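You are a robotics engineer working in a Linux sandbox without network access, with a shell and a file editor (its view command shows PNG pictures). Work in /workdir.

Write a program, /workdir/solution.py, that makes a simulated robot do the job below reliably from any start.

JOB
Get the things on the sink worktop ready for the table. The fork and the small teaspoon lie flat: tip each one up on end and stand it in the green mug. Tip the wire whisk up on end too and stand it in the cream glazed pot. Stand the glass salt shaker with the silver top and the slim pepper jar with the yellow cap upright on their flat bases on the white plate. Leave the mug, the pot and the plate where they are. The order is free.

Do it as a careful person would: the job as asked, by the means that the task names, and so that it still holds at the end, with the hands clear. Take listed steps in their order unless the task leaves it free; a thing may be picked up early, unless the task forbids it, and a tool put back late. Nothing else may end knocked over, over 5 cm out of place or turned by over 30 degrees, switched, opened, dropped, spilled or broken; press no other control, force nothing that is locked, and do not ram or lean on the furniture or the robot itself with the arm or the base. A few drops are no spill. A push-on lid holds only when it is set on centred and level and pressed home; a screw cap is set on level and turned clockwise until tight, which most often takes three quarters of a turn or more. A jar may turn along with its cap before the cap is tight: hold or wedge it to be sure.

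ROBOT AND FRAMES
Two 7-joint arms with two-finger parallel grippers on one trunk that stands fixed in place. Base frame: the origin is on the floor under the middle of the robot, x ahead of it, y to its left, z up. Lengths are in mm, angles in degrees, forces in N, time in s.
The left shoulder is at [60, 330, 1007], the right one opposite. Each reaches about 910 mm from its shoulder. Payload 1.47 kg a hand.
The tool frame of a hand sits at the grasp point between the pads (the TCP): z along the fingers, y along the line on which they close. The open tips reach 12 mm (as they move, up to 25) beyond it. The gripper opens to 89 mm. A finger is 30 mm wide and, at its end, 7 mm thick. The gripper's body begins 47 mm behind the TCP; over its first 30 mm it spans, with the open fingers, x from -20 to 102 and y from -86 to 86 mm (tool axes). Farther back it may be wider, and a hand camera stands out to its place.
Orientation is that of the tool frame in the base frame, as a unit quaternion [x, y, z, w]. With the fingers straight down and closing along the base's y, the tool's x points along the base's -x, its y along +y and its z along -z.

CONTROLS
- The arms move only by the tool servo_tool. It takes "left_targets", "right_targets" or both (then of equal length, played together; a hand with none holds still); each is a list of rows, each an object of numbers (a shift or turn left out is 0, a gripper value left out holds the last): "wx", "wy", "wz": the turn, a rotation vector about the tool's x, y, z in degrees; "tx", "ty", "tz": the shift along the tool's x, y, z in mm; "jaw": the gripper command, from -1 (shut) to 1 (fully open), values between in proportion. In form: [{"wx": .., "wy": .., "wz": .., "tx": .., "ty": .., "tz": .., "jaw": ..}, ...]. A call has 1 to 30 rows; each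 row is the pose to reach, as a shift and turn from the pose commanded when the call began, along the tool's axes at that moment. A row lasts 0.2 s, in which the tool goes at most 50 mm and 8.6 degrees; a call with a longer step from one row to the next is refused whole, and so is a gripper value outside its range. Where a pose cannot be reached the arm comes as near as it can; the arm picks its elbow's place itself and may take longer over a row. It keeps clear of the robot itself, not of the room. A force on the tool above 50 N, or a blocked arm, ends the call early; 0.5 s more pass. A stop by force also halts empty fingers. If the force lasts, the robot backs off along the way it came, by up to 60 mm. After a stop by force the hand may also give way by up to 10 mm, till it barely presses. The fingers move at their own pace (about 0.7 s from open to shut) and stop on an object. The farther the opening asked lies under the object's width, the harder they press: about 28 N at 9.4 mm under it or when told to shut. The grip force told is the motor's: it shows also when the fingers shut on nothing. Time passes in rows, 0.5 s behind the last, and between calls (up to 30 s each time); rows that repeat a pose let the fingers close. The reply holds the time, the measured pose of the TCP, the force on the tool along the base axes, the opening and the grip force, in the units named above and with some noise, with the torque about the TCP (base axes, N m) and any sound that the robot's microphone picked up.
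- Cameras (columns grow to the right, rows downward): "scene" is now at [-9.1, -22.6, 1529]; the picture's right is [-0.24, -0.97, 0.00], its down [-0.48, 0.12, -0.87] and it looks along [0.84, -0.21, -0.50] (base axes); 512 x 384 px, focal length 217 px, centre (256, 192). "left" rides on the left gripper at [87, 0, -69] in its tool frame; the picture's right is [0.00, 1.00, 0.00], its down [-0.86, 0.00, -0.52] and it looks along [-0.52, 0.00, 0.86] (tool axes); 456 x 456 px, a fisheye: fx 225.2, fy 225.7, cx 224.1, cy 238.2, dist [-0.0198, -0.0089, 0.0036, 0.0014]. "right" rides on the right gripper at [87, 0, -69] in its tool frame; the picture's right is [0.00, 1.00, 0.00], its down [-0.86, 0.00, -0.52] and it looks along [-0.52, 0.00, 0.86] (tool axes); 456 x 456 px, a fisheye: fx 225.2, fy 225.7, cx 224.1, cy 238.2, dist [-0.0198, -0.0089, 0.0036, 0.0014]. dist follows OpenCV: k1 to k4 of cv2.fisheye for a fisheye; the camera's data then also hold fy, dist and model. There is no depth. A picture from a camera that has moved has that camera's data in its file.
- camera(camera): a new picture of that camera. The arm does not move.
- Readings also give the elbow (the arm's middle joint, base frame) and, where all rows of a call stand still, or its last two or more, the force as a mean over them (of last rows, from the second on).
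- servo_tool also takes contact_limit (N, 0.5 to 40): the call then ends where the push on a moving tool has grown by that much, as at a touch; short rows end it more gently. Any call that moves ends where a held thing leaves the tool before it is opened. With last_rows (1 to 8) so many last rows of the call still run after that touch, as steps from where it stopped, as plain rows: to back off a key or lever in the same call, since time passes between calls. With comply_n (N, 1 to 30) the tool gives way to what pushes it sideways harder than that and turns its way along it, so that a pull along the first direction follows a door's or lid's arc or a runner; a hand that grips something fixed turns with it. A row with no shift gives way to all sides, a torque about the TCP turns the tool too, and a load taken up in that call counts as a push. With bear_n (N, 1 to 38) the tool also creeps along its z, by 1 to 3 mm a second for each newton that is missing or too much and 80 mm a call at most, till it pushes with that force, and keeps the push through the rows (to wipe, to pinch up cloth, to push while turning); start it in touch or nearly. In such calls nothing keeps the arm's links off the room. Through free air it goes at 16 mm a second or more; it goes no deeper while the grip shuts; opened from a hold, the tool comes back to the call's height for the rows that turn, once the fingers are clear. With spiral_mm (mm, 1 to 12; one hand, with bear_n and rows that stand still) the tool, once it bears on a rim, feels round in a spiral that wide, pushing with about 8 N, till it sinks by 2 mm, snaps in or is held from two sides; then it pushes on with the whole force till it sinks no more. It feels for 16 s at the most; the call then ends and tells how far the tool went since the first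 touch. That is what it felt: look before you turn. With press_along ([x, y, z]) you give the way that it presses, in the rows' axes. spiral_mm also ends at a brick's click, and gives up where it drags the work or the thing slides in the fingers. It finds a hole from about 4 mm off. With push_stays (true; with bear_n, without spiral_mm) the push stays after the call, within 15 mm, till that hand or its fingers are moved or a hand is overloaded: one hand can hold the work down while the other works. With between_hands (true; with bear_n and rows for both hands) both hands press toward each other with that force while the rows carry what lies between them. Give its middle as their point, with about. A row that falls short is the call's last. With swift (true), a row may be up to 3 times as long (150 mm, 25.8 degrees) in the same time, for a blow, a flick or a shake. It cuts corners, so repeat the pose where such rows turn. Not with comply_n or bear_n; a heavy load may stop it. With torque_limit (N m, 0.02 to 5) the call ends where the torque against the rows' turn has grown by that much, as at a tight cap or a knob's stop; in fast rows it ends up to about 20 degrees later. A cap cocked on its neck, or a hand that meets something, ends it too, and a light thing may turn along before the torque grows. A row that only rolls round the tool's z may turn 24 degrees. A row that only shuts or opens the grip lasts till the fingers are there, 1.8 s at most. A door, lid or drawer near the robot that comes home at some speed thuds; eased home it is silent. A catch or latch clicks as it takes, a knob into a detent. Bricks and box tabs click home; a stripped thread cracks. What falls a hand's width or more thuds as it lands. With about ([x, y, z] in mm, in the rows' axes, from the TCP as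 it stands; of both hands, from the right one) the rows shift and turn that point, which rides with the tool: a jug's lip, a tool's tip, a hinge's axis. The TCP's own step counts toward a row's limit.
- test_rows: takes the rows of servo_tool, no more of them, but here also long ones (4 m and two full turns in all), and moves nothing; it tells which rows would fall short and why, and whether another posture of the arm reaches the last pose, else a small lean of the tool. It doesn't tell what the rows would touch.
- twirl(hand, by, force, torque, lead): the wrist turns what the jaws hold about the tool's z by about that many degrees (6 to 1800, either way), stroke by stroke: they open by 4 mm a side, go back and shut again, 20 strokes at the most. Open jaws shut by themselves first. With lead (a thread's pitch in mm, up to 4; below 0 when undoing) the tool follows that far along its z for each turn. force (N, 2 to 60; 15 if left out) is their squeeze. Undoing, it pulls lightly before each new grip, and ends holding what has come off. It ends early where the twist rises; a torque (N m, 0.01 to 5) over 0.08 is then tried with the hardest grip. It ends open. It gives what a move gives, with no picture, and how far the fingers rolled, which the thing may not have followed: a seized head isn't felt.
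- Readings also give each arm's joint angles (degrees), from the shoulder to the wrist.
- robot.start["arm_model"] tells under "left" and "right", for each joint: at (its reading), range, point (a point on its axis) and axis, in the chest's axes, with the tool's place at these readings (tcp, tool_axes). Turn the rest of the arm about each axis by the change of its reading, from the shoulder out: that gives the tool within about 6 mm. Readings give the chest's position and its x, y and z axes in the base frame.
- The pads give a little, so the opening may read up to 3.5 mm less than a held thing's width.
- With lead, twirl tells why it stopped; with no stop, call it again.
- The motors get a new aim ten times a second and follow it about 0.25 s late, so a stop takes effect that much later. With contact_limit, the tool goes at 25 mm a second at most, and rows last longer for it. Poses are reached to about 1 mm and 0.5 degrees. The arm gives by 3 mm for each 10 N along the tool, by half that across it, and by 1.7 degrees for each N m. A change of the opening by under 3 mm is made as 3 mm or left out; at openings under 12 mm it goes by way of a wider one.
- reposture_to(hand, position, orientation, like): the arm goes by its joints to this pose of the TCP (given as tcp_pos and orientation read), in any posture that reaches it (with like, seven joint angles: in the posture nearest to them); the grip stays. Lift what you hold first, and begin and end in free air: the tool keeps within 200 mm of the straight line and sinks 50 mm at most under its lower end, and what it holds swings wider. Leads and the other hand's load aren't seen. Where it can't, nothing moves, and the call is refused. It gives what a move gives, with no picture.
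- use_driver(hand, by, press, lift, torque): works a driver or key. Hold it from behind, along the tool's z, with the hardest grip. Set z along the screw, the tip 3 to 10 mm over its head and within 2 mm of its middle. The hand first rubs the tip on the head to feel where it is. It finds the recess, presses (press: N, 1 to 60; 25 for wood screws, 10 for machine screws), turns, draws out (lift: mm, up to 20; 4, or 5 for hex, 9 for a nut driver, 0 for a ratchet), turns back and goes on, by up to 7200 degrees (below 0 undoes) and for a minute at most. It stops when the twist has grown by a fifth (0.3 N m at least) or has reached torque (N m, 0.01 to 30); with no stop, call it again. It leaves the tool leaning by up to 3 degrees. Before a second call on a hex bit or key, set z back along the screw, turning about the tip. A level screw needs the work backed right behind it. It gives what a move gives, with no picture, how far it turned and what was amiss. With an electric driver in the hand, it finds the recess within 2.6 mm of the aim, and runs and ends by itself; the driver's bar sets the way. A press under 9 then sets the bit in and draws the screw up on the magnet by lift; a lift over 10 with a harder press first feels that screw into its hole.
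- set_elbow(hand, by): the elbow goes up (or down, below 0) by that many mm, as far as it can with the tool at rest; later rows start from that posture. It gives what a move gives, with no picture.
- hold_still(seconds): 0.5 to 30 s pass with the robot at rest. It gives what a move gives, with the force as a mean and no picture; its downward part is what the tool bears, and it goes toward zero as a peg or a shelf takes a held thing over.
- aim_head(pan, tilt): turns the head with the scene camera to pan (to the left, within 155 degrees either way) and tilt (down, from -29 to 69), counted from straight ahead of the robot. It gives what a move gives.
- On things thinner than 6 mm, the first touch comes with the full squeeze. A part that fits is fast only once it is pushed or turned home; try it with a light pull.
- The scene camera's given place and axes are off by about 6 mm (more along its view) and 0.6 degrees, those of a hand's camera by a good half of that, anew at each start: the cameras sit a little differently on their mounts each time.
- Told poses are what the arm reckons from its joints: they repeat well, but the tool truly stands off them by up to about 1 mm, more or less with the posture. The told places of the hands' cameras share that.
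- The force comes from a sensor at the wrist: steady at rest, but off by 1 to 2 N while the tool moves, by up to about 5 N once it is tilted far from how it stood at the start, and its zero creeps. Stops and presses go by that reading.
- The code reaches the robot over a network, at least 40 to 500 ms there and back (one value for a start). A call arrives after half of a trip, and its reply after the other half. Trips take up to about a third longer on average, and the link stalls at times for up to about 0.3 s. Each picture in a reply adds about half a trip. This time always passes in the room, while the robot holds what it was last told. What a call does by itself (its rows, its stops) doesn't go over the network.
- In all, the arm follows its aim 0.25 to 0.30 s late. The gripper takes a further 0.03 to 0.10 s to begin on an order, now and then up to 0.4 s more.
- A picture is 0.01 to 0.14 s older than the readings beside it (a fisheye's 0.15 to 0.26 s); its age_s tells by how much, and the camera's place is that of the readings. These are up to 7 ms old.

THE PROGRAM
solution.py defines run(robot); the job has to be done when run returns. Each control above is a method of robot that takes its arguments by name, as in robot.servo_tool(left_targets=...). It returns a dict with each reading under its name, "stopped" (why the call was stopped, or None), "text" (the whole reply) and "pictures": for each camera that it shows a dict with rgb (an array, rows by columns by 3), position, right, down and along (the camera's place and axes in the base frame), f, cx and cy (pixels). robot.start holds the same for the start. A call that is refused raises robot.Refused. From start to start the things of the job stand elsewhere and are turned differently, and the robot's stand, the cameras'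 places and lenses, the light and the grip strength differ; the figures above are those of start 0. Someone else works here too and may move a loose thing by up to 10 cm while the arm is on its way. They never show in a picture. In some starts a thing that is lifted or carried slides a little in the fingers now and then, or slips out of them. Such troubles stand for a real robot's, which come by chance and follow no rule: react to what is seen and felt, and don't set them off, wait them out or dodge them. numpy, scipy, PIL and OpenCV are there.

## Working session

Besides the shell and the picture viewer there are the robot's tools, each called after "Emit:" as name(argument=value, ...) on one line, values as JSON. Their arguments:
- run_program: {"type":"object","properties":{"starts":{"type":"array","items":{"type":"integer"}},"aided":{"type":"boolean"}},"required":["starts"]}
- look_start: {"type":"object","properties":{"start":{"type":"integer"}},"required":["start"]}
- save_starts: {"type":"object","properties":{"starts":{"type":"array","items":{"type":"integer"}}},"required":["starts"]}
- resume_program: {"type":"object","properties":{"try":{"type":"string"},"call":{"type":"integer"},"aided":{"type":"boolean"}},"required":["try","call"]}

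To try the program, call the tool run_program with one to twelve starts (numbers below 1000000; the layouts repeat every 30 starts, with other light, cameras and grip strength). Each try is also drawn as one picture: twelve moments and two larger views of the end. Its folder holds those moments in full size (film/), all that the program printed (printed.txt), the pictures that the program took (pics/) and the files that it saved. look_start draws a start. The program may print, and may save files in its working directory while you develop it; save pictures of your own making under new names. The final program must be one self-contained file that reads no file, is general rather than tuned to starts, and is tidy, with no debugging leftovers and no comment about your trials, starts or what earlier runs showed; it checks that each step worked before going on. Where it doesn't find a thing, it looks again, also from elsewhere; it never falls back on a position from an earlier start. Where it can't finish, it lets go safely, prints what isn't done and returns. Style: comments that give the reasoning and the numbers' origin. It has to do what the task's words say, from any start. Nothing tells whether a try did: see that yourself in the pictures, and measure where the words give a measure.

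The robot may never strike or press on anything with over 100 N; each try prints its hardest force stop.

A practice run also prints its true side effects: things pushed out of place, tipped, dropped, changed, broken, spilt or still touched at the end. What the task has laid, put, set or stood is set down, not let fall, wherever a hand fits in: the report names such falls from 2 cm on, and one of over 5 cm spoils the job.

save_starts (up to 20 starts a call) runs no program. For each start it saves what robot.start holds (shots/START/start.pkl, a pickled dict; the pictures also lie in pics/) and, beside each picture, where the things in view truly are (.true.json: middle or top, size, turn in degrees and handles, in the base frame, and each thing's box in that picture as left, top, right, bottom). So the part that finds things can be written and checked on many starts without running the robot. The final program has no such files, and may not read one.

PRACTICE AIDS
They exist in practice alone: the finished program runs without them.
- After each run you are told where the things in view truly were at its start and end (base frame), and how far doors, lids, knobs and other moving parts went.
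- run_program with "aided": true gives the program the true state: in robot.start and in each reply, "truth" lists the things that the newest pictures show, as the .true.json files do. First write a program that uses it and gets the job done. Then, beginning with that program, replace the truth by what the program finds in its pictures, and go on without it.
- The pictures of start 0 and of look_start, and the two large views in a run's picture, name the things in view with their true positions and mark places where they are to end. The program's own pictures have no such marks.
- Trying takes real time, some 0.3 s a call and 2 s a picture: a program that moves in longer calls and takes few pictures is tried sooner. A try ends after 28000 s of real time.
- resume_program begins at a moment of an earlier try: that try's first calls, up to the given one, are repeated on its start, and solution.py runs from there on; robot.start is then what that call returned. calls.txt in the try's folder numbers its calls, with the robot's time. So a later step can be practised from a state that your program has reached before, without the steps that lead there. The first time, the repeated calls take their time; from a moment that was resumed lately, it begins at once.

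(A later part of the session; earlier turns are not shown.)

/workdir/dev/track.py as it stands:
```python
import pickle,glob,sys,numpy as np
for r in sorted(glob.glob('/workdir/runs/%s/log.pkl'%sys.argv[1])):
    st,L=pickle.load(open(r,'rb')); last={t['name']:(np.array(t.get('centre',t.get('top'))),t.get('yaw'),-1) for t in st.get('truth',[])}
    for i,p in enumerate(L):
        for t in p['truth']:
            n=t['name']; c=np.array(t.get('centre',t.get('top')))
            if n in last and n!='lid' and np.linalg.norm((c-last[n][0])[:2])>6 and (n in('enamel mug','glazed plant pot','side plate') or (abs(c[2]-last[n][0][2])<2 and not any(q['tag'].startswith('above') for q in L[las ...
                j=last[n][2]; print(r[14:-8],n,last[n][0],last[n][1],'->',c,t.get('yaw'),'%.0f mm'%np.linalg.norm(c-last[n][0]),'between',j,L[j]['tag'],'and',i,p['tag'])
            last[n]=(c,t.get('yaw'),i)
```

Emit:
run_program(starts=[311,312,313,314,315,316,317,318,319,320,321,322], aided=true)

```text
start 311: the program ran to its end; ended at 1022 s after 620 calls; force stops 0; side effects: none; picture: runs/023_start311/film.png
truly, at the start (base frame, mm): teaspoon middle [601.0, 140.0, 917.0], turned -86.0 degrees; enamel mug middle [887.0, 66.0, 950.0], turned -168.0 degrees; fork middle [540.0, 35.0, 921.0], turned -180.0 degrees; whisk middle [540.0, -30.0, 937.0], turned -180.0 degrees; glazed plant pot middle [858.0, -158.0, 1017.0], turned -111.0 degrees; spice jar middle [398.0, -392.0, 960.0], turned -55.0 degrees; side plate top [560.0, -204.0, 916.0], turned 73.0 degrees; salt shaker middle [400.0, 93.0, 954.0], turned 12.0 degrees; lid middle [398.0, -392.0, 1004.0], turned -55.0 degrees
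truly, at the end (base frame, mm): teaspoon middle [885.0, 70.0, 967.0], turned -43.0 degrees; enamel mug middle [888.0, 67.0, 950.0], turned -168.0 degrees; fork middle [931.0, 86.0, 987.0], turned -151.0 degrees; whisk middle [825.0, -89.0, 1036.0], turned 12.0 degrees; glazed plant pot middle [850.0, -86.0, 1017.0], turned -108.0 degrees; spice jar middle [531.0, -204.0, 966.0], turned -12.0 degrees; side plate top [560.0, -204.0, 916.0], turned 73.0 degrees; salt shaker middle [588.0, -183.0, 960.0], turned -52.0 degrees
truly, parts that move: sink unit cupboard door turns from 0 (shut) to 94 (open) degrees: 0 at the start, 0 to 0 on the way, 0 at the end; tap lever turns from 0 (shut) to 40 (open) degrees: -0 at the start, -0 to -0 on the way, -0 at the end
  STOP stopped in row 11 (left hand): the held thing left the tool; the commanded pose is now the measured one
the teaspoon slipped out
the teaspoon is not where it was
the teaspoon is not where it was
the teaspoon is not where it was
the teaspoon is not where it was
the teaspoon is not to be made out in the mug, but lies nowhere else on the worktop
END clock 1021.6 real 1569 cpu 137

start 312: the program ran to its end; ended at 463 s after 278 calls; force stops 0; side effects: none; picture: runs/023_start312/film.png
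truly, at the start (base frame, mm): teaspoon middle [587.0, 111.0, 917.0], turned 46.0 degrees; enamel mug middle [902.0, 42.0, 950.0], turned -62.0 degrees; fork middle [540.0, -7.0, 921.0], turned -180.0 degrees; whisk middle [540.0, -72.0, 937.0], turned -180.0 degrees; glazed plant pot middle [878.0, -187.0, 1017.0], turned 74.0 degrees; spice jar middle [381.0, -248.0, 960.0], turned -11.0 degrees; side plate top [611.0, -229.0, 916.0], turned -90.0 degrees; salt shaker middle [492.0, 73.0, 954.0], turned -99.0 degrees; lid middle [381.0, -248.0, 1004.0], turned -11.0 degrees
truly, at the end (base frame, mm): teaspoon middle [911.0, 44.0, 968.0], turned 95.0 degrees; enamel mug middle [902.0, 42.0, 950.0], turned -62.0 degrees; glazed plant pot middle [878.0, -187.0, 1017.0], turned 74.0 degrees; spice jar middle [582.0, -229.0, 966.0], turned -3.0 degrees; side plate top [611.0, -229.0, 916.0], turned -90.0 degrees; salt shaker middle [643.0, -229.0, 960.0], turned -164.0 degrees
truly, parts that move: sink unit cupboard door turns from 0 (shut) to 94 (open) degrees: 0 at the start, 0 to 0 on the way, 0 at the end
END clock 463.3 real 756 cpu 64

start 313: the program ran to its end; ended at 584 s after 371 calls; force stops 0; side effects: none; picture: runs/023_start313/film.png
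truly, at the start (base frame, mm): teaspoon middle [531.0, 144.0, 917.0], turned -166.0 degrees; enamel mug middle [866.0, 105.0, 950.0], turned -167.0 degrees; fork middle [619.0, 85.0, 921.0], turned -180.0 degrees; whisk middle [619.0, 20.0, 937.0], turned 180.0 degrees; glazed plant pot middle [909.0, -120.0, 1017.0], turned 90.0 degrees; spice jar middle [425.0, -310.0, 960.0], turned -77.0 degrees; side plate top [671.0, -147.0, 916.0], turned -3.0 degrees; salt shaker middle [383.0, -64.0, 954.0], turned 46.0 degrees; lid middle [425.0, -310.0, 1004.0], turned -77.0 degrees
truly, at the end (base frame, mm): teaspoon middle [913.0, 99.0, 977.0], turned 163.0 degrees; enamel mug middle [867.0, 105.0, 950.0], turned -168.0 degrees; fork middle [912.0, 124.0, 988.0], turned -164.0 degrees; whisk middle [887.0, -136.0, 1035.0], turned 22.0 degrees; glazed plant pot middle [909.0, -120.0, 1017.0], turned 90.0 degrees; spice jar middle [651.0, -127.0, 966.0], turned -52.0 degrees; side plate top [671.0, -147.0, 916.0], turned -3.0 degrees; salt shaker middle [692.0, -169.0, 960.0], turned 35.0 degrees
truly, parts that move: sink unit cupboard door turns from 0 (shut) to 94 (open) degrees: 0 at the start, 0 to 0 on the way, 0 at the end; tap spout turns from 0 (shut) to 60 (open) degrees: 0 at the start, 0 to 0 on the way, 0 at the end
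the whisk is not to be made out in the pot, but lies nowhere else on the worktop
END clock 584.1 real 927 cpu 93

start 314: the program ran to its end; ended at 559 s after 315 calls; force stops 0; side effects: none; picture: runs/023_start314/film.png
truly, at the start (base frame, mm): teaspoon middle [514.0, 143.0, 917.0], turned 147.0 degrees; enamel mug middle [812.0, 60.0, 950.0], turned -72.0 degrees; fork middle [540.0, 22.0, 921.0], turned -180.0 degrees; whisk middle [540.0, -43.0, 937.0], turned -180.0 degrees; glazed plant pot middle [891.0, -158.0, 1017.0], turned 73.0 degrees; spice jar middle [446.0, -296.0, 960.0], turned -55.0 degrees; side plate top [623.0, -330.0, 916.0], turned 89.0 degrees; salt shaker middle [450.0, -132.0, 954.0], turned 25.0 degrees; lid middle [446.0, -296.0, 1004.0], turned -55.0 degrees
truly, at the end (base frame, mm): teaspoon middle [837.0, 66.0, 976.0], turned 162.0 degrees; enamel mug middle [812.0, 60.0, 950.0], turned -72.0 degrees; fork middle [832.0, 95.0, 988.0], turned -147.0 degrees; whisk middle [877.0, -142.0, 1040.0], turned -34.0 degrees; glazed plant pot middle [891.0, -157.0, 1017.0], turned 74.0 degrees; spice jar middle [603.0, -309.0, 966.0], turned -70.0 degrees; side plate top [623.0, -330.0, 916.0], turned 89.0 degrees; salt shaker middle [646.0, -350.0, 960.0], turned 30.0 degrees
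truly, parts that move: sink unit cupboard door turns from 0 (shut) to 94 (open) degrees: 0 at the start, 0 to 0 on the way, 0 at the end
END clock 559.3 real 886 cpu 75

start 315: the program ran to its end; ended at 1254 s after 723 calls; force stops 0; side effects: none; picture: runs/023_start315/film.png
truly, at the start (base frame, mm): teaspoon middle [352.0, 128.0, 917.0], turned 106.0 degrees; enamel mug middle [864.0, 58.0, 950.0], turned -126.0 degrees; fork middle [542.0, 51.0, 921.0], turned -1.0 degrees; whisk middle [490.0, -19.0, 937.0], turned 180.0 degrees; glazed plant pot middle [824.0, -182.0, 1017.0], turned -125.0 degrees; spice jar middle [347.0, -358.0, 960.0], turned -161.0 degrees; side plate top [532.0, -263.0, 916.0], turned -13.0 degrees; salt shaker middle [338.0, -144.0, 954.0], turned -151.0 degrees; lid middle [347.0, -358.0, 1004.0], turned -161.0 degrees
truly, at the end (base frame, mm): teaspoon middle [890.0, 66.0, 968.0], turned 140.0 degrees; enamel mug middle [864.0, 56.0, 950.0], turned -126.0 degrees; fork middle [886.0, 38.0, 987.0], turned 115.0 degrees; whisk middle [803.0, -184.0, 1043.0], turned -29.0 degrees; glazed plant pot middle [824.0, -182.0, 1017.0], turned -125.0 degrees; spice jar middle [511.0, -242.0, 966.0], turned 179.0 degrees; side plate top [532.0, -263.0, 916.0], turned -13.0 degrees; salt shaker middle [554.0, -285.0, 960.0], turned -131.0 degrees
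truly, parts that move: sink unit cupboard door turns from 0 (shut) to 94 (open) degrees: 0 at the start, 0 to 0 on the way, 0 at the end; tap spout turns from 0 (shut) to 60 (open) degrees: 0 at the start, 0 to 0 on the way, 0 at the end
the teaspoon is not to be seen
END clock 1254.0 real 1679 cpu 154

start 316: the program ran to its end; ended at 475 s after 312 calls; force stops 0; side effects: none; picture: runs/023_start316/film.png
truly, at the start (base frame, mm): teaspoon middle [448.0, 133.0, 917.0], turned 179.0 degrees; enamel mug middle [838.0, 48.0, 950.0], turned 13.0 degrees; fork middle [501.0, 85.0, 921.0], turned -180.0 degrees; whisk middle [596.0, -7.0, 937.0], turned 179.0 degrees; glazed plant pot middle [827.0, -273.0, 1017.0], turned 140.0 degrees; spice jar middle [396.0, -347.0, 960.0], turned -26.0 degrees; side plate top [553.0, -196.0, 916.0], turned 178.0 degrees; salt shaker middle [384.0, -223.0, 954.0], turned 31.0 degrees; lid middle [396.0, -347.0, 1004.0], turned -26.0 degrees
truly, at the end (base frame, mm): enamel mug middle [841.0, 47.0, 950.0], turned 12.0 degrees; fork middle [858.0, 56.0, 989.0], turned -171.0 degrees; whisk middle [762.0, -220.0, 1041.0], turned -142.0 degrees; glazed plant pot middle [749.0, -234.0, 1017.0], turned 139.0 degrees; spice jar middle [523.0, -197.0, 966.0], turned 8.0 degrees; side plate top [553.0, -196.0, 916.0], turned 178.0 degrees; salt shaker middle [583.0, -197.0, 960.0], turned 57.0 degrees
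truly, parts that move: sink unit cupboard door turns from 0 (shut) to 94 (open) degrees: 0 at the start, 0 to 0 on the way, 0 at the end
END clock 475.4 real 791 cpu 70

start 317: the program ran to its end; ended at 463 s after 300 calls; force stops 0; side effects: none; picture: runs/023_start317/film.png
truly, at the start (base frame, mm): teaspoon middle [540.0, 176.0, 917.0], turned -180.0 degrees; enamel mug middle [891.0, 101.0, 950.0], turned -15.0 degrees; fork middle [650.0, 128.0, 921.0], turned -1.0 degrees; whisk middle [540.0, 56.0, 937.0], turned 180.0 degrees; glazed plant pot middle [875.0, -157.0, 1017.0], turned -143.0 degrees; spice jar middle [646.0, -89.0, 960.0], turned -95.0 degrees; side plate top [509.0, -308.0, 916.0], turned -155.0 degrees; salt shaker middle [386.0, -83.0, 954.0], turned 111.0 degrees
truly, at the end (base frame, mm): teaspoon middle [605.0, 158.0, 917.0], turned 179.0 degrees; enamel mug middle [891.0, 101.0, 950.0], turned -15.0 degrees; fork middle [650.0, 128.0, 921.0], turned -1.0 degrees; whisk middle [859.0, -152.0, 1042.0], turned -21.0 degrees; glazed plant pot middle [875.0, -157.0, 1017.0], turned -143.0 degrees; spice jar middle [487.0, -287.0, 966.0], turned -115.0 degrees; side plate top [509.0, -308.0, 916.0], turned -155.0 degrees; salt shaker middle [532.0, -328.0, 960.0], turned 106.0 degrees
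truly, parts that move: sink unit cupboard door turns from 0 (shut) to 94 (open) degrees: 0 at the start, 0 to 0 on the way, 0 at the end
  STOP stopped in row 6 (left hand): the held thing left the tool; the commanded pose is now the measured one
the teaspoon slipped out
there is no way to move the teaspoon
there is no way to move the fork
there is no way to move the teaspoon
there is no way to move the fork
there is no way to move the teaspoon
there is no way to move the fork
there is no way to move the teaspoon
there is no way to move the fork
Not done: the teaspoon does not stand in the mug.
Not done: the fork does not stand in the mug.
END clock 462.7 real 869 cpu 83

start 318: the program ran to its end; ended at 466 s after 289 calls; force stops 0; side effects: none; picture: runs/023_start318/film.png
truly, at the start (base frame, mm): teaspoon middle [645.0, 140.0, 917.0], turned -16.0 degrees; enamel mug middle [889.0, 79.0, 950.0], turned 89.0 degrees; fork middle [490.0, 46.0, 921.0], turned -180.0 degrees; whisk middle [440.0, -11.0, 937.0], turned 179.0 degrees; glazed plant pot middle [848.0, -156.0, 1017.0], turned 8.0 degrees; spice jar middle [338.0, -94.0, 960.0], turned -174.0 degrees; side plate top [588.0, -199.0, 916.0], turned 18.0 degrees; salt shaker middle [364.0, -292.0, 954.0], turned 10.0 degrees; lid middle [338.0, -94.0, 1004.0], turned -174.0 degrees
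truly, at the end (base frame, mm): teaspoon middle [903.0, 38.0, 975.0], turned 116.0 degrees; enamel mug middle [889.0, 79.0, 950.0], turned 90.0 degrees; fork middle [924.0, 70.0, 989.0], turned 174.0 degrees; whisk middle [829.0, -150.0, 1042.0], turned -41.0 degrees; glazed plant pot middle [848.0, -156.0, 1017.0], turned 8.0 degrees; spice jar middle [556.0, -199.0, 966.0], turned -120.0 degrees; side plate top [588.0, -199.0, 916.0], turned 18.0 degrees; salt shaker middle [618.0, -198.0, 960.0], turned 46.0 degrees
truly, parts that move: sink unit cupboard door turns from 0 (shut) to 94 (open) degrees: 0 at the start, 0 to 0 on the way, 0 at the end; tap spout turns from 0 (shut) to 60 (open) degrees: 0 at the start, 0 to 0 on the way, 0 at the end
END clock 466.3 real 757 cpu 68

start 319: the program ran to its end; ended at 689 s after 388 calls; force stops 0; side effects: none; picture: runs/023_start319/film.png
truly, at the start (base frame, mm): teaspoon middle [647.0, 159.0, 917.0], turned 5.0 degrees; enamel mug middle [858.0, 94.0, 950.0], turned 173.0 degrees; fork middle [540.0, 114.0, 921.0], turned -180.0 degrees; whisk middle [540.0, 49.0, 937.0], turned -180.0 degrees; glazed plant pot middle [857.0, -223.0, 1017.0], turned 9.0 degrees; spice jar middle [457.0, -307.0, 960.0], turned -64.0 degrees; side plate top [615.0, -169.0, 916.0], turned 178.0 degrees; salt shaker middle [398.0, 128.0, 954.0], turned -130.0 degrees; lid middle [457.0, -307.0, 1004.0], turned -64.0 degrees
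truly, at the end (base frame, mm): teaspoon middle [898.0, 96.0, 972.0], turned 148.0 degrees; enamel mug middle [859.0, 94.0, 950.0], turned 173.0 degrees; fork middle [900.0, 72.0, 987.0], turned 148.0 degrees; whisk middle [831.0, -212.0, 1035.0], turned -11.0 degrees; glazed plant pot middle [857.0, -223.0, 1017.0], turned 9.0 degrees; spice jar middle [580.0, -172.0, 966.0], turned -66.0 degrees; salt shaker middle [645.0, -168.0, 960.0], turned -155.0 degrees
truly, parts that move: sink unit cupboard door turns from 0 (shut) to 94 (open) degrees: 0 at the start, 0 to 0 on the way, 0 at the end
  STOP stopped in row 15 (left hand): the held thing left the tool; the commanded pose is now the measured one
the teaspoon slipped out
  STOP stopped in row 5 (left hand): the held thing left the tool; the commanded pose is now the measured one
the teaspoon slipped out
the mug is not where it was
END clock 688.8 real 1181 cpu 84

start 320: the program ran to its end; ended at 514 s after 320 calls; force stops 0; side effects: none; picture: runs/023_start320/film.png
truly, at the start (base frame, mm): teaspoon middle [680.0, 167.0, 917.0], turned -170.0 degrees; enamel mug middle [886.0, 108.0, 950.0], turned -120.0 degrees; fork middle [577.0, 85.0, 921.0], turned -180.0 degrees; whisk middle [577.0, 20.0, 937.0], turned -180.0 degrees; glazed plant pot middle [892.0, -136.0, 1017.0], turned -74.0 degrees; spice jar middle [392.0, -277.0, 960.0], turned 71.0 degrees; side plate top [611.0, -237.0, 916.0], turned -98.0 degrees; salt shaker middle [395.0, -24.0, 954.0], turned 6.0 degrees; lid middle [392.0, -277.0, 1004.0], turned 71.0 degrees
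truly, at the end (base frame, mm): enamel mug middle [887.0, 108.0, 950.0], turned -120.0 degrees; fork middle [923.0, 103.0, 987.0], turned 155.0 degrees; glazed plant pot middle [892.0, -136.0, 1017.0], turned -74.0 degrees; spice jar middle [582.0, -238.0, 966.0], turned 46.0 degrees; side plate top [611.0, -237.0, 916.0], turned -98.0 degrees; salt shaker middle [642.0, -236.0, 960.0], turned -30.0 degrees
truly, parts that move: sink unit cupboard door turns from 0 (shut) to 94 (open) degrees: 0 at the start, 0 to 0 on the way, 0 at the end
END clock 513.6 real 852 cpu 79

start 321: the program ran to its end; ended at 514 s after 298 calls; force stops 0; side effects: none; picture: runs/023_start321/film.png
truly, at the start (base frame, mm): teaspoon middle [509.0, 140.0, 917.0], turned -180.0 degrees; enamel mug middle [815.0, 124.0, 950.0], turned -11.0 degrees; fork middle [569.0, 85.0, 921.0], turned -177.0 degrees; whisk middle [509.0, 20.0, 937.0], turned -180.0 degrees; glazed plant pot middle [863.0, -132.0, 1017.0], turned 135.0 degrees; spice jar middle [415.0, -375.0, 960.0], turned 106.0 degrees; side plate top [556.0, -141.0, 916.0], turned -78.0 degrees; salt shaker middle [389.0, -70.0, 954.0], turned 90.0 degrees; lid middle [415.0, -375.0, 1004.0], turned 106.0 degrees
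truly, at the end (base frame, mm): teaspoon middle [853.0, 35.0, 918.0], turned -161.0 degrees; enamel mug middle [815.0, 124.0, 950.0], turned -11.0 degrees; fork middle [829.0, 112.0, 987.0], turned 154.0 degrees; whisk middle [837.0, -137.0, 1042.0], turned 47.0 degrees; glazed plant pot middle [863.0, -132.0, 1017.0], turned 135.0 degrees; spice jar middle [526.0, -140.0, 966.0], turned 145.0 degrees; side plate top [556.0, -141.0, 916.0], turned -78.0 degrees; salt shaker middle [586.0, -142.0, 960.0], turned 70.0 degrees
truly, parts that move: sink unit cupboard door turns from 0 (shut) to 94 (open) degrees: 0 at the start, 0 to 0 on the way, 0 at the end; tap lever turns from 0 (shut) to 40 (open) degrees: -0 at the start, -0 to -0 on the way, -0 at the end; tap spout turns from 0 (shut) to 60 (open) degrees: 0 at the start, 0 to 0 on the way, 0 at the end
  STOP stopped in row 17 (left hand): the held thing left the tool; the commanded pose is now the measured one
the teaspoon slipped out
there is no way to move the teaspoon
there is no way to move the teaspoon
there is no way to move the teaspoon
there is no way to move the teaspoon
Not done: the teaspoon does not stand in the mug.
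END clock 513.8 real 930 cpu 74

start 322: the program ran to its end; ended at 601 s after 375 calls; force stops 0; side effects: none; picture: runs/023_start322/film.png
truly, at the start (base frame, mm): teaspoon middle [663.0, 139.0, 917.0], turned 54.0 degrees; enamel mug middle [919.0, 79.0, 950.0], turned -3.0 degrees; fork middle [537.0, -90.0, 921.0], turned -151.0 degrees; whisk middle [500.0, 20.0, 937.0], turned 180.0 degrees; glazed plant pot middle [805.0, -192.0, 1017.0], turned -170.0 degrees; spice jar middle [385.0, -305.0, 960.0], turned -29.0 degrees; side plate top [542.0, -277.0, 916.0], turned -80.0 degrees; salt shaker middle [407.0, 113.0, 954.0], turned 170.0 degrees; lid middle [385.0, -305.0, 1004.0], turned -29.0 degrees
truly, at the end (base frame, mm): teaspoon middle [925.0, 80.0, 970.0], turned -130.0 degrees; enamel mug middle [918.0, 79.0, 950.0], turned -3.0 degrees; fork middle [924.0, 106.0, 987.0], turned -134.0 degrees; whisk middle [789.0, -185.0, 1042.0], turned -20.0 degrees; glazed plant pot middle [805.0, -192.0, 1017.0], turned -169.0 degrees; spice jar middle [513.0, -277.0, 966.0], turned -48.0 degrees; side plate top [542.0, -277.0, 916.0], turned -80.0 degrees; salt shaker middle [572.0, -277.0, 960.0], turned 115.0 degrees
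truly, parts that move: sink unit cupboard door turns from 0 (shut) to 94 (open) degrees: 0 at the start, 0 to 0 on the way, 0 at the end
  STOP stopped in row 5 (left hand): the held thing left the tool; the commanded pose is now the measured one
the fork slipped out
the fork is not where it was
END clock 600.7 real 982 cpu 86
```

```bash
cd /workdir/runs; for n in 317 321; do echo "#### $n"; grep -A22 -m1 "^== teaspoon" 023_start$n/full.txt | cut -c1-160; done; grep -h SWING 023_*/full.txt; cd ../dev; python3 track.py '023*' | grep -v "above fork and"
```

```text
#### 317
== teaspoon left  try 1 at [540.6 173.5 910. ] to [910.7  96.3 977.8] up [33.  -8.9 94. ] tool z [  -0.   -0. -100.] [ 91.2 -24.4 -33. ]
  [15] left hover teaspoon t=99
     *teaspoon    2->3 stay 0.19/0.9 seek 0.20/0.9 err [-1. -1.  0.]
  [16] left before teaspoon t=110
     *teaspoon    3->4 stay 0.23/0.9 seek 0.23/0.9 err [-2. -1.  1.]
  shut 8.8 t 111.7
  STOP stopped in row 6 (left hand): the held thing left the tool; the commanded pose is now the measured one
  carried 5 rows, raised None t 113.3
  ~ [17] above w 0.0 ('in-hand off', array([-47.6, -24. ,  27.6]), 'tilt', 0, [910.0, 924.0])
the teaspoon slipped out
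  withdrawn gap 84
  [18] left close teaspoon t=120
     *teaspoon    0->1 seek 0.21/1.0 err [-2. -0.  0.]
  [19] left close teaspoon t=123
     *teaspoon    1->2 stay 0.22/0.9 seek 0.22/0.9 err [-2. -1.  0.]
  [20] left close mug t=129
     *mug         1->2 stay 0.30/1.0 seek 0.30/1.0 err [-1. -1.]
there is no way to move the teaspoon
  [21] left close mug t=134
     *mug         1->2 stay 0.36/1.0 seek 0.36/1.0 err [-2.  0.]
there is no way to move the fork
  [22] left close pot t=140
     *pot         1->2 stay 0.28/1.0 seek 0.28/1.0 err [ 1. -1.]
#### 321
== teaspoon left  try 1 at [509.3 140.2 910. ] to [834.7 118.5 977.8] up [33.  -8.9 94. ] tool z [  -0.   -0. -100.] [ 91.2 -24.4 -33. ]
  [14] left hover teaspoon t=108
     *teaspoon    2->3 stay 0.34/1.0 seek 0.35/1.0 err [-1. -0.  0.]
  [15] left before teaspoon t=119
     *teaspoon    3->4 stay 0.31/1.0 seek 0.31/1.0 err [-1. -0.  0.]
  shut 9.0 t 122.0
  STOP stopped in row 17 (left hand): the held thing left the tool; the commanded pose is now the measured one
  carried 17 rows, raised None t 126.1
  ~ [16] above w 0.0 ('in-hand off', array([-132.7,   70.7,   98.7]), 'tilt', 176, [907.0, 929.0])
the teaspoon slipped out
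  withdrawn gap 86
  [17] left check teaspoon t=134
  [18] left check teaspoon t=140
     *mug         2->3 stay 0.39/1.0 seek 0.38/1.0 err [-1.  1.]
      inside teaspoon 0.06 ('err', array([-95., 103.,  75.]), 'true rel', array([ 54., -93.,   8.]), 'tilt', 176)
  [19] left check teaspoon t=148
  [20] left check teaspoon t=152
     *mug         3->4 stay 0.34/0.9 seek 0.34/0.9 err [-1. -0.]
      inside teaspoon 0.06 ('err', array([-96.,  90.,  74.]), 'true rel', array([ 54., -92.,   8.]), 'tilt', 176)
  [21] left close teaspoon t=158
     *teaspoon    0->1 seek 0.37/0.9 err [-0. -1. -2.]
  [22] left close teaspoon t=162
     *teaspoon    1->2 stay 0.45/1.0 seek 0.45/1.0 err [ 1. -1. -2.]
023_start311 glazed plant pot [ 858. -158. 1017.] -111.0 -> [ 849.  -82. 1017.] -111.0 77 mm between 4 close pot and 5 close mug
023_start316 glazed plant pot [ 827. -273. 1017.] 140.0 -> [ 749. -234. 1017.] 139.0 87 mm between 1 survey and 2 survey
023_start319 fork [540. 114. 921.] -180.0 -> [608. 114. 921.] -180.0 68 mm between 12 close mug and 13 hover teaspoon
023_start322 fork [575. -73. 921.] -152.0 -> [651. -86. 921.] -152.0 77 mm between 31 hover fork and 32 before fork
023_start322 teaspoon [911.  47. 978.] 124.0 -> [922.  52. 978.] 145.0 12 mm between 80 watch mug and 81 watch mug
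```

```bash
cd /workdir/runs; for n in 311 ; do echo "#### $n"; grep -A100 -m1 "^== teaspoon" 023_start$n/full.txt | cut -c1-120 | awk '/^  \[/{printf "%s",$0; next}{print}'; done
```

```text
#### 311
== teaspoon left  try 1 at [601.3 144.  910. ] to [915.6  96.2 979.3] up [ 8.9 33.  94. ] tool z [   0.   -0. -100.] [ 9
  [13] left hover teaspoon t=93     *teaspoon    2->3 stay 0.18/0.8 seek 0.19/0.8 err [ 0.  3. -1.]
  [14] left before teaspoon t=103     *teaspoon    3->4 stay 0.19/0.6 seek 0.20/0.6 err [-0.  4.  0.]
  shut 8.7 t 105.1
  STOP stopped in row 11 (left hand): the held thing left the tool; the commanded pose is now the measured one
  carried 10 rows, raised None t 108.0
  ~ [15] above w 0.0 ('in-hand off', array([-7.8, 27.4, 49.6]), 'tilt', 176, [907.0, 929.0])
the teaspoon slipped out
  withdrawn gap 75
  [16] left close teaspoon t=115     *teaspoon    0->0 seek 0.12/0.3 err [-42.   3. -47.] BAD
  [17] left close teaspoon t=120     *teaspoon    0->1 seek 0.23/0.9 err [-4. -0. -3.]
  [18] left close teaspoon t=124     *teaspoon    1->2 stay 0.41/1.0 seek 0.40/1.0 err [-2.  0. -2.]
  [19] left close mug t=127     *mug         1->2 stay 0.33/0.9 seek 0.34/1.0 err [-3. -0.]
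== teaspoon left RELAY try 2 at [788.8  97.4 910. ] to [668.2  78.  910. ] up [-50.   86.6  -1.2] tool z [ 18.6 -71.9 -6
  [20] left hover teaspoon t=138     *teaspoon    2->3 stay 0.40/0.9 seek 0.40/0.9 err [-2.  2. -1.]
  [21] left before teaspoon t=149     *teaspoon    3->4 stay 0.36/0.8 seek 0.36/0.8 err [-2.  3. -0.]
  shut 6.5 t 151.0
  carried 10 rows, raised 0.0 t 153.6
  ~ [22] above w 6.5 ('in-hand off', array([2.8, 0.5, 0.8]), 'tilt', 176, [918.0, 941.0])
  lowered True [ 0.1 -1.  -0.4] w 6.5
  withdrawn gap 94
  [23] left close teaspoon t=168     *teaspoon    0->1 seek 0.25/0.9 err [-22.  42. 177.] BAD
  [24] left close teaspoon t=173     *teaspoon    1->1 stay 0.10/0.9 seek 0.16/1.0 err [ -3.  -8. -19.] BAD
  [25] left close teaspoon t=180     *teaspoon    1->1 stay -0.11/0.8 seek 0.28/1.0 err [-6.  8.  5.]
  [26] right close teaspoon t=191     *teaspoon    1->1 stay 0.24/1.0 seek 0.37/1.0 err [ 0. -2. -5.]
  [27] right close teaspoon t=196     *teaspoon    1->2 stay 0.40/1.0 seek 0.40/1.0 err [-0.  1. -3.]
  [28] left close mug t=206     *mug         1->2 stay 0.27/0.9 seek 0.28/0.9 err [-4.  2.]
== fork left  try 1 at [536.4  36.2 910. ] to [ 928.7   90.  1009.7] up [24.2 24.2 94. ] tool z [-20.8  -0.1 -97.8] [ 92
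  [29] left hover fork t=215     *fork        2->3 stay 0.33/1.0 seek 0.34/1.0 err [-2.  0. -0.]
  [30] left before fork t=226     *fork        3->4 stay 0.33/1.0 seek 0.34/1.0 err [-2. -0. -0.]
  shut 9.5 t 228.2
  carried 21 rows, raised 0.0 t 233.0
  ~ [31] above w 9.5 ('in-hand off', array([ 1.6,  0.1, -0. ]), 'tilt', 87, [1009.0, 1203.0])
  [32] left watch mug t=234  [33] right watch mug t=236      moved mug False 0.05 0.05/0.4 0.06 0.06/0.4 [-11. -12.] err [-4.  2.]
  lowered True [-0.1  0.4 -0.3] w 9.5
  [34] left watch mug t=242  [35] right watch mug t=243      moved mug False 0.06 0.06/0.4 0.07 0.06/0.4 [-10. -10.] err [-4.  2.]
  withdrawn gap 89
  [36] left check fork t=254  [37] left check fork t=257     *mug         2->3 stay 0.29/0.9 seek 0.30/0.9 err [-3.  1.]
      inside fork 0.24 ('err', array([-1., -1., -2.]), 'true rel', array([31., 15., 77.]), 'tilt', 53)
  [38] left close pot t=261     *pot         1->1 stay -0.16/1.0 seek 0.24/1.0 err [-0.  1.]
  [39] left close pot t=269     *pot         1->2 stay 0.28/1.0 seek 0.28/1.0 err [0. 1.]
== whisk right  try 1 at [540.8 -28.3 910. ] to [ 836.6  -98.6 1063.3] up [-33.   -8.9  94. ] tool z [ 20.8   0.1 -97.8]
  [40] right hover whisk t=285     *whisk       2->3 stay 0.24/0.9 seek 0.25/0.9 err [-1.  2.  0.]
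  [41] right before whisk t=294     *whisk       3->4 stay 0.25/0.6 seek 0.24/0.6 err [-2.  1.  1.]
  shut 20.9 t 296.2
  carried 31 rows, raised 0.0 t 303.5
  ~ [42] above w 20.9 ('in-hand off', array([-0.7,  0.2,  4.4]), 'tilt', 112, [1143.0, 1436.0])
  [43] left watch pot t=305  [44] right watch pot t=306      moved pot False 0.25 0.25/1.0 0.25 0.25/1.0 [ 2. -1.] err [0. 1.]
  lowered True [ 0.9  0.  -0. ] w 20.9
  [45] left watch pot t=318  [46] right watch pot t=319      moved pot False 0.19 0.16/0.6 0.19 0.16/0.6 [5. 1.] err [0. 1.]
  withdrawn gap 32
  [47] right check whisk t=334  [48] right check whisk t=341     *pot         2->3 stay 0.33/1.0 seek 0.34/1.0 err [2. 1.]
      filled True [-27.  -4. 126.]
      filled True [-27.  -4. 126.]
  [49] right close plate t=345     *plate       1->2 stay 0.28/1.0 seek 0.29/1.0 err [0. 1.]
== salt shaker right  try 1 at [419.6  93.8 954.9] to [ 587.1 -184.4  960.9] up [  0.  -0. 100.] tool z [  -0.    0. -10
  [50] right hover salt shaker t=354     *salt shaker 2->3 stay 0.31/0.9 seek 0.31/0.9 err [1. 1.]
  [51] right before salt shaker t=360     *salt shaker 3->4 stay 0.26/0.9 seek 0.26/0.9 err [1. 0.]
  [52] right before salt shaker t=364     *salt shaker 4->5 stay 0.24/0.8 seek 0.25/0.8 err [0. 0.]
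  [53] right before salt shaker t=367     *salt shaker 5->6 stay 0.29/0.9 seek 0.29/0.9 err [0. 0.]
  shut 37.6 t 368.8
  carried 16 rows, raised 24.36530802692471 t 378.1
  ~ [54] above w 35.0 ('in-hand off', array([-21.9,   0.1,   8.9]), 'tilt', 0, [968.0, 1057.0])
  [55] left watch plate t=379
```

```bash
cd /workdir; ls; ls src dev; wc -l src/*; ls runs | tail -20
```

```text
dev
old
pics
runs
shots
solution.py
src
start0
dev:
avg.py
base0.py
build.py
c_fing.py
c_fing2.py
c_fing3.py
c_fit.py
c_obs.py
cam.py
carve.py
common.py
exp_pinch.py
exp_rep.py
exp_shapes.py
eyes_truth.py
guard.py
hull.pkl
hullview.py
kin.py
learn.py
lib.py
logger.py
mounts.pkl
o0
o1
obs.pkl
per.py
r_sep.py
rect.py
rep.pkl
sep0.pkl
sep1.pkl
sh2.py
show.py
shp.py
sph.py
t_conf.py
t_crop.py
t_dbg.py
t_edge.py
t_far.py
t_grip.py
t_in.py
t_in2.py
t_mask.py
t_mouth.py
t_park.py
t_plan.py
t_pot.py
t_rep.py
t_sep.py
t_top.py
t_ves.py
t_wq.py
t_x.py
track.py
truthscene.py
v_sep.py
wall.py

src:
00_head.py
10_arm.py
20_things.py
30_room.py
40_rig.py
50_plan.py
55_views.py
60_see.py
65_match.py
70_find.py
80_job.py
   100 src/00_head.py
   126 src/10_arm.py
   105 src/20_things.py
   157 src/30_room.py
   119 src/40_rig.py
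   439 src/50_plan.py
    32 src/55_views.py
    95 src/60_see.py
   140 src/65_match.py
   259 src/70_find.py
   366 src/80_job.py
  1938 total
020_start306
020_start307
020_start308
020_start309
020_start310
020_start311
022_start307
022_start308
023_start311
023_start312
023_start313
023_start314
023_start315
023_start316
023_start317
023_start318
023_start319
023_start320
023_start321
023_start322
```

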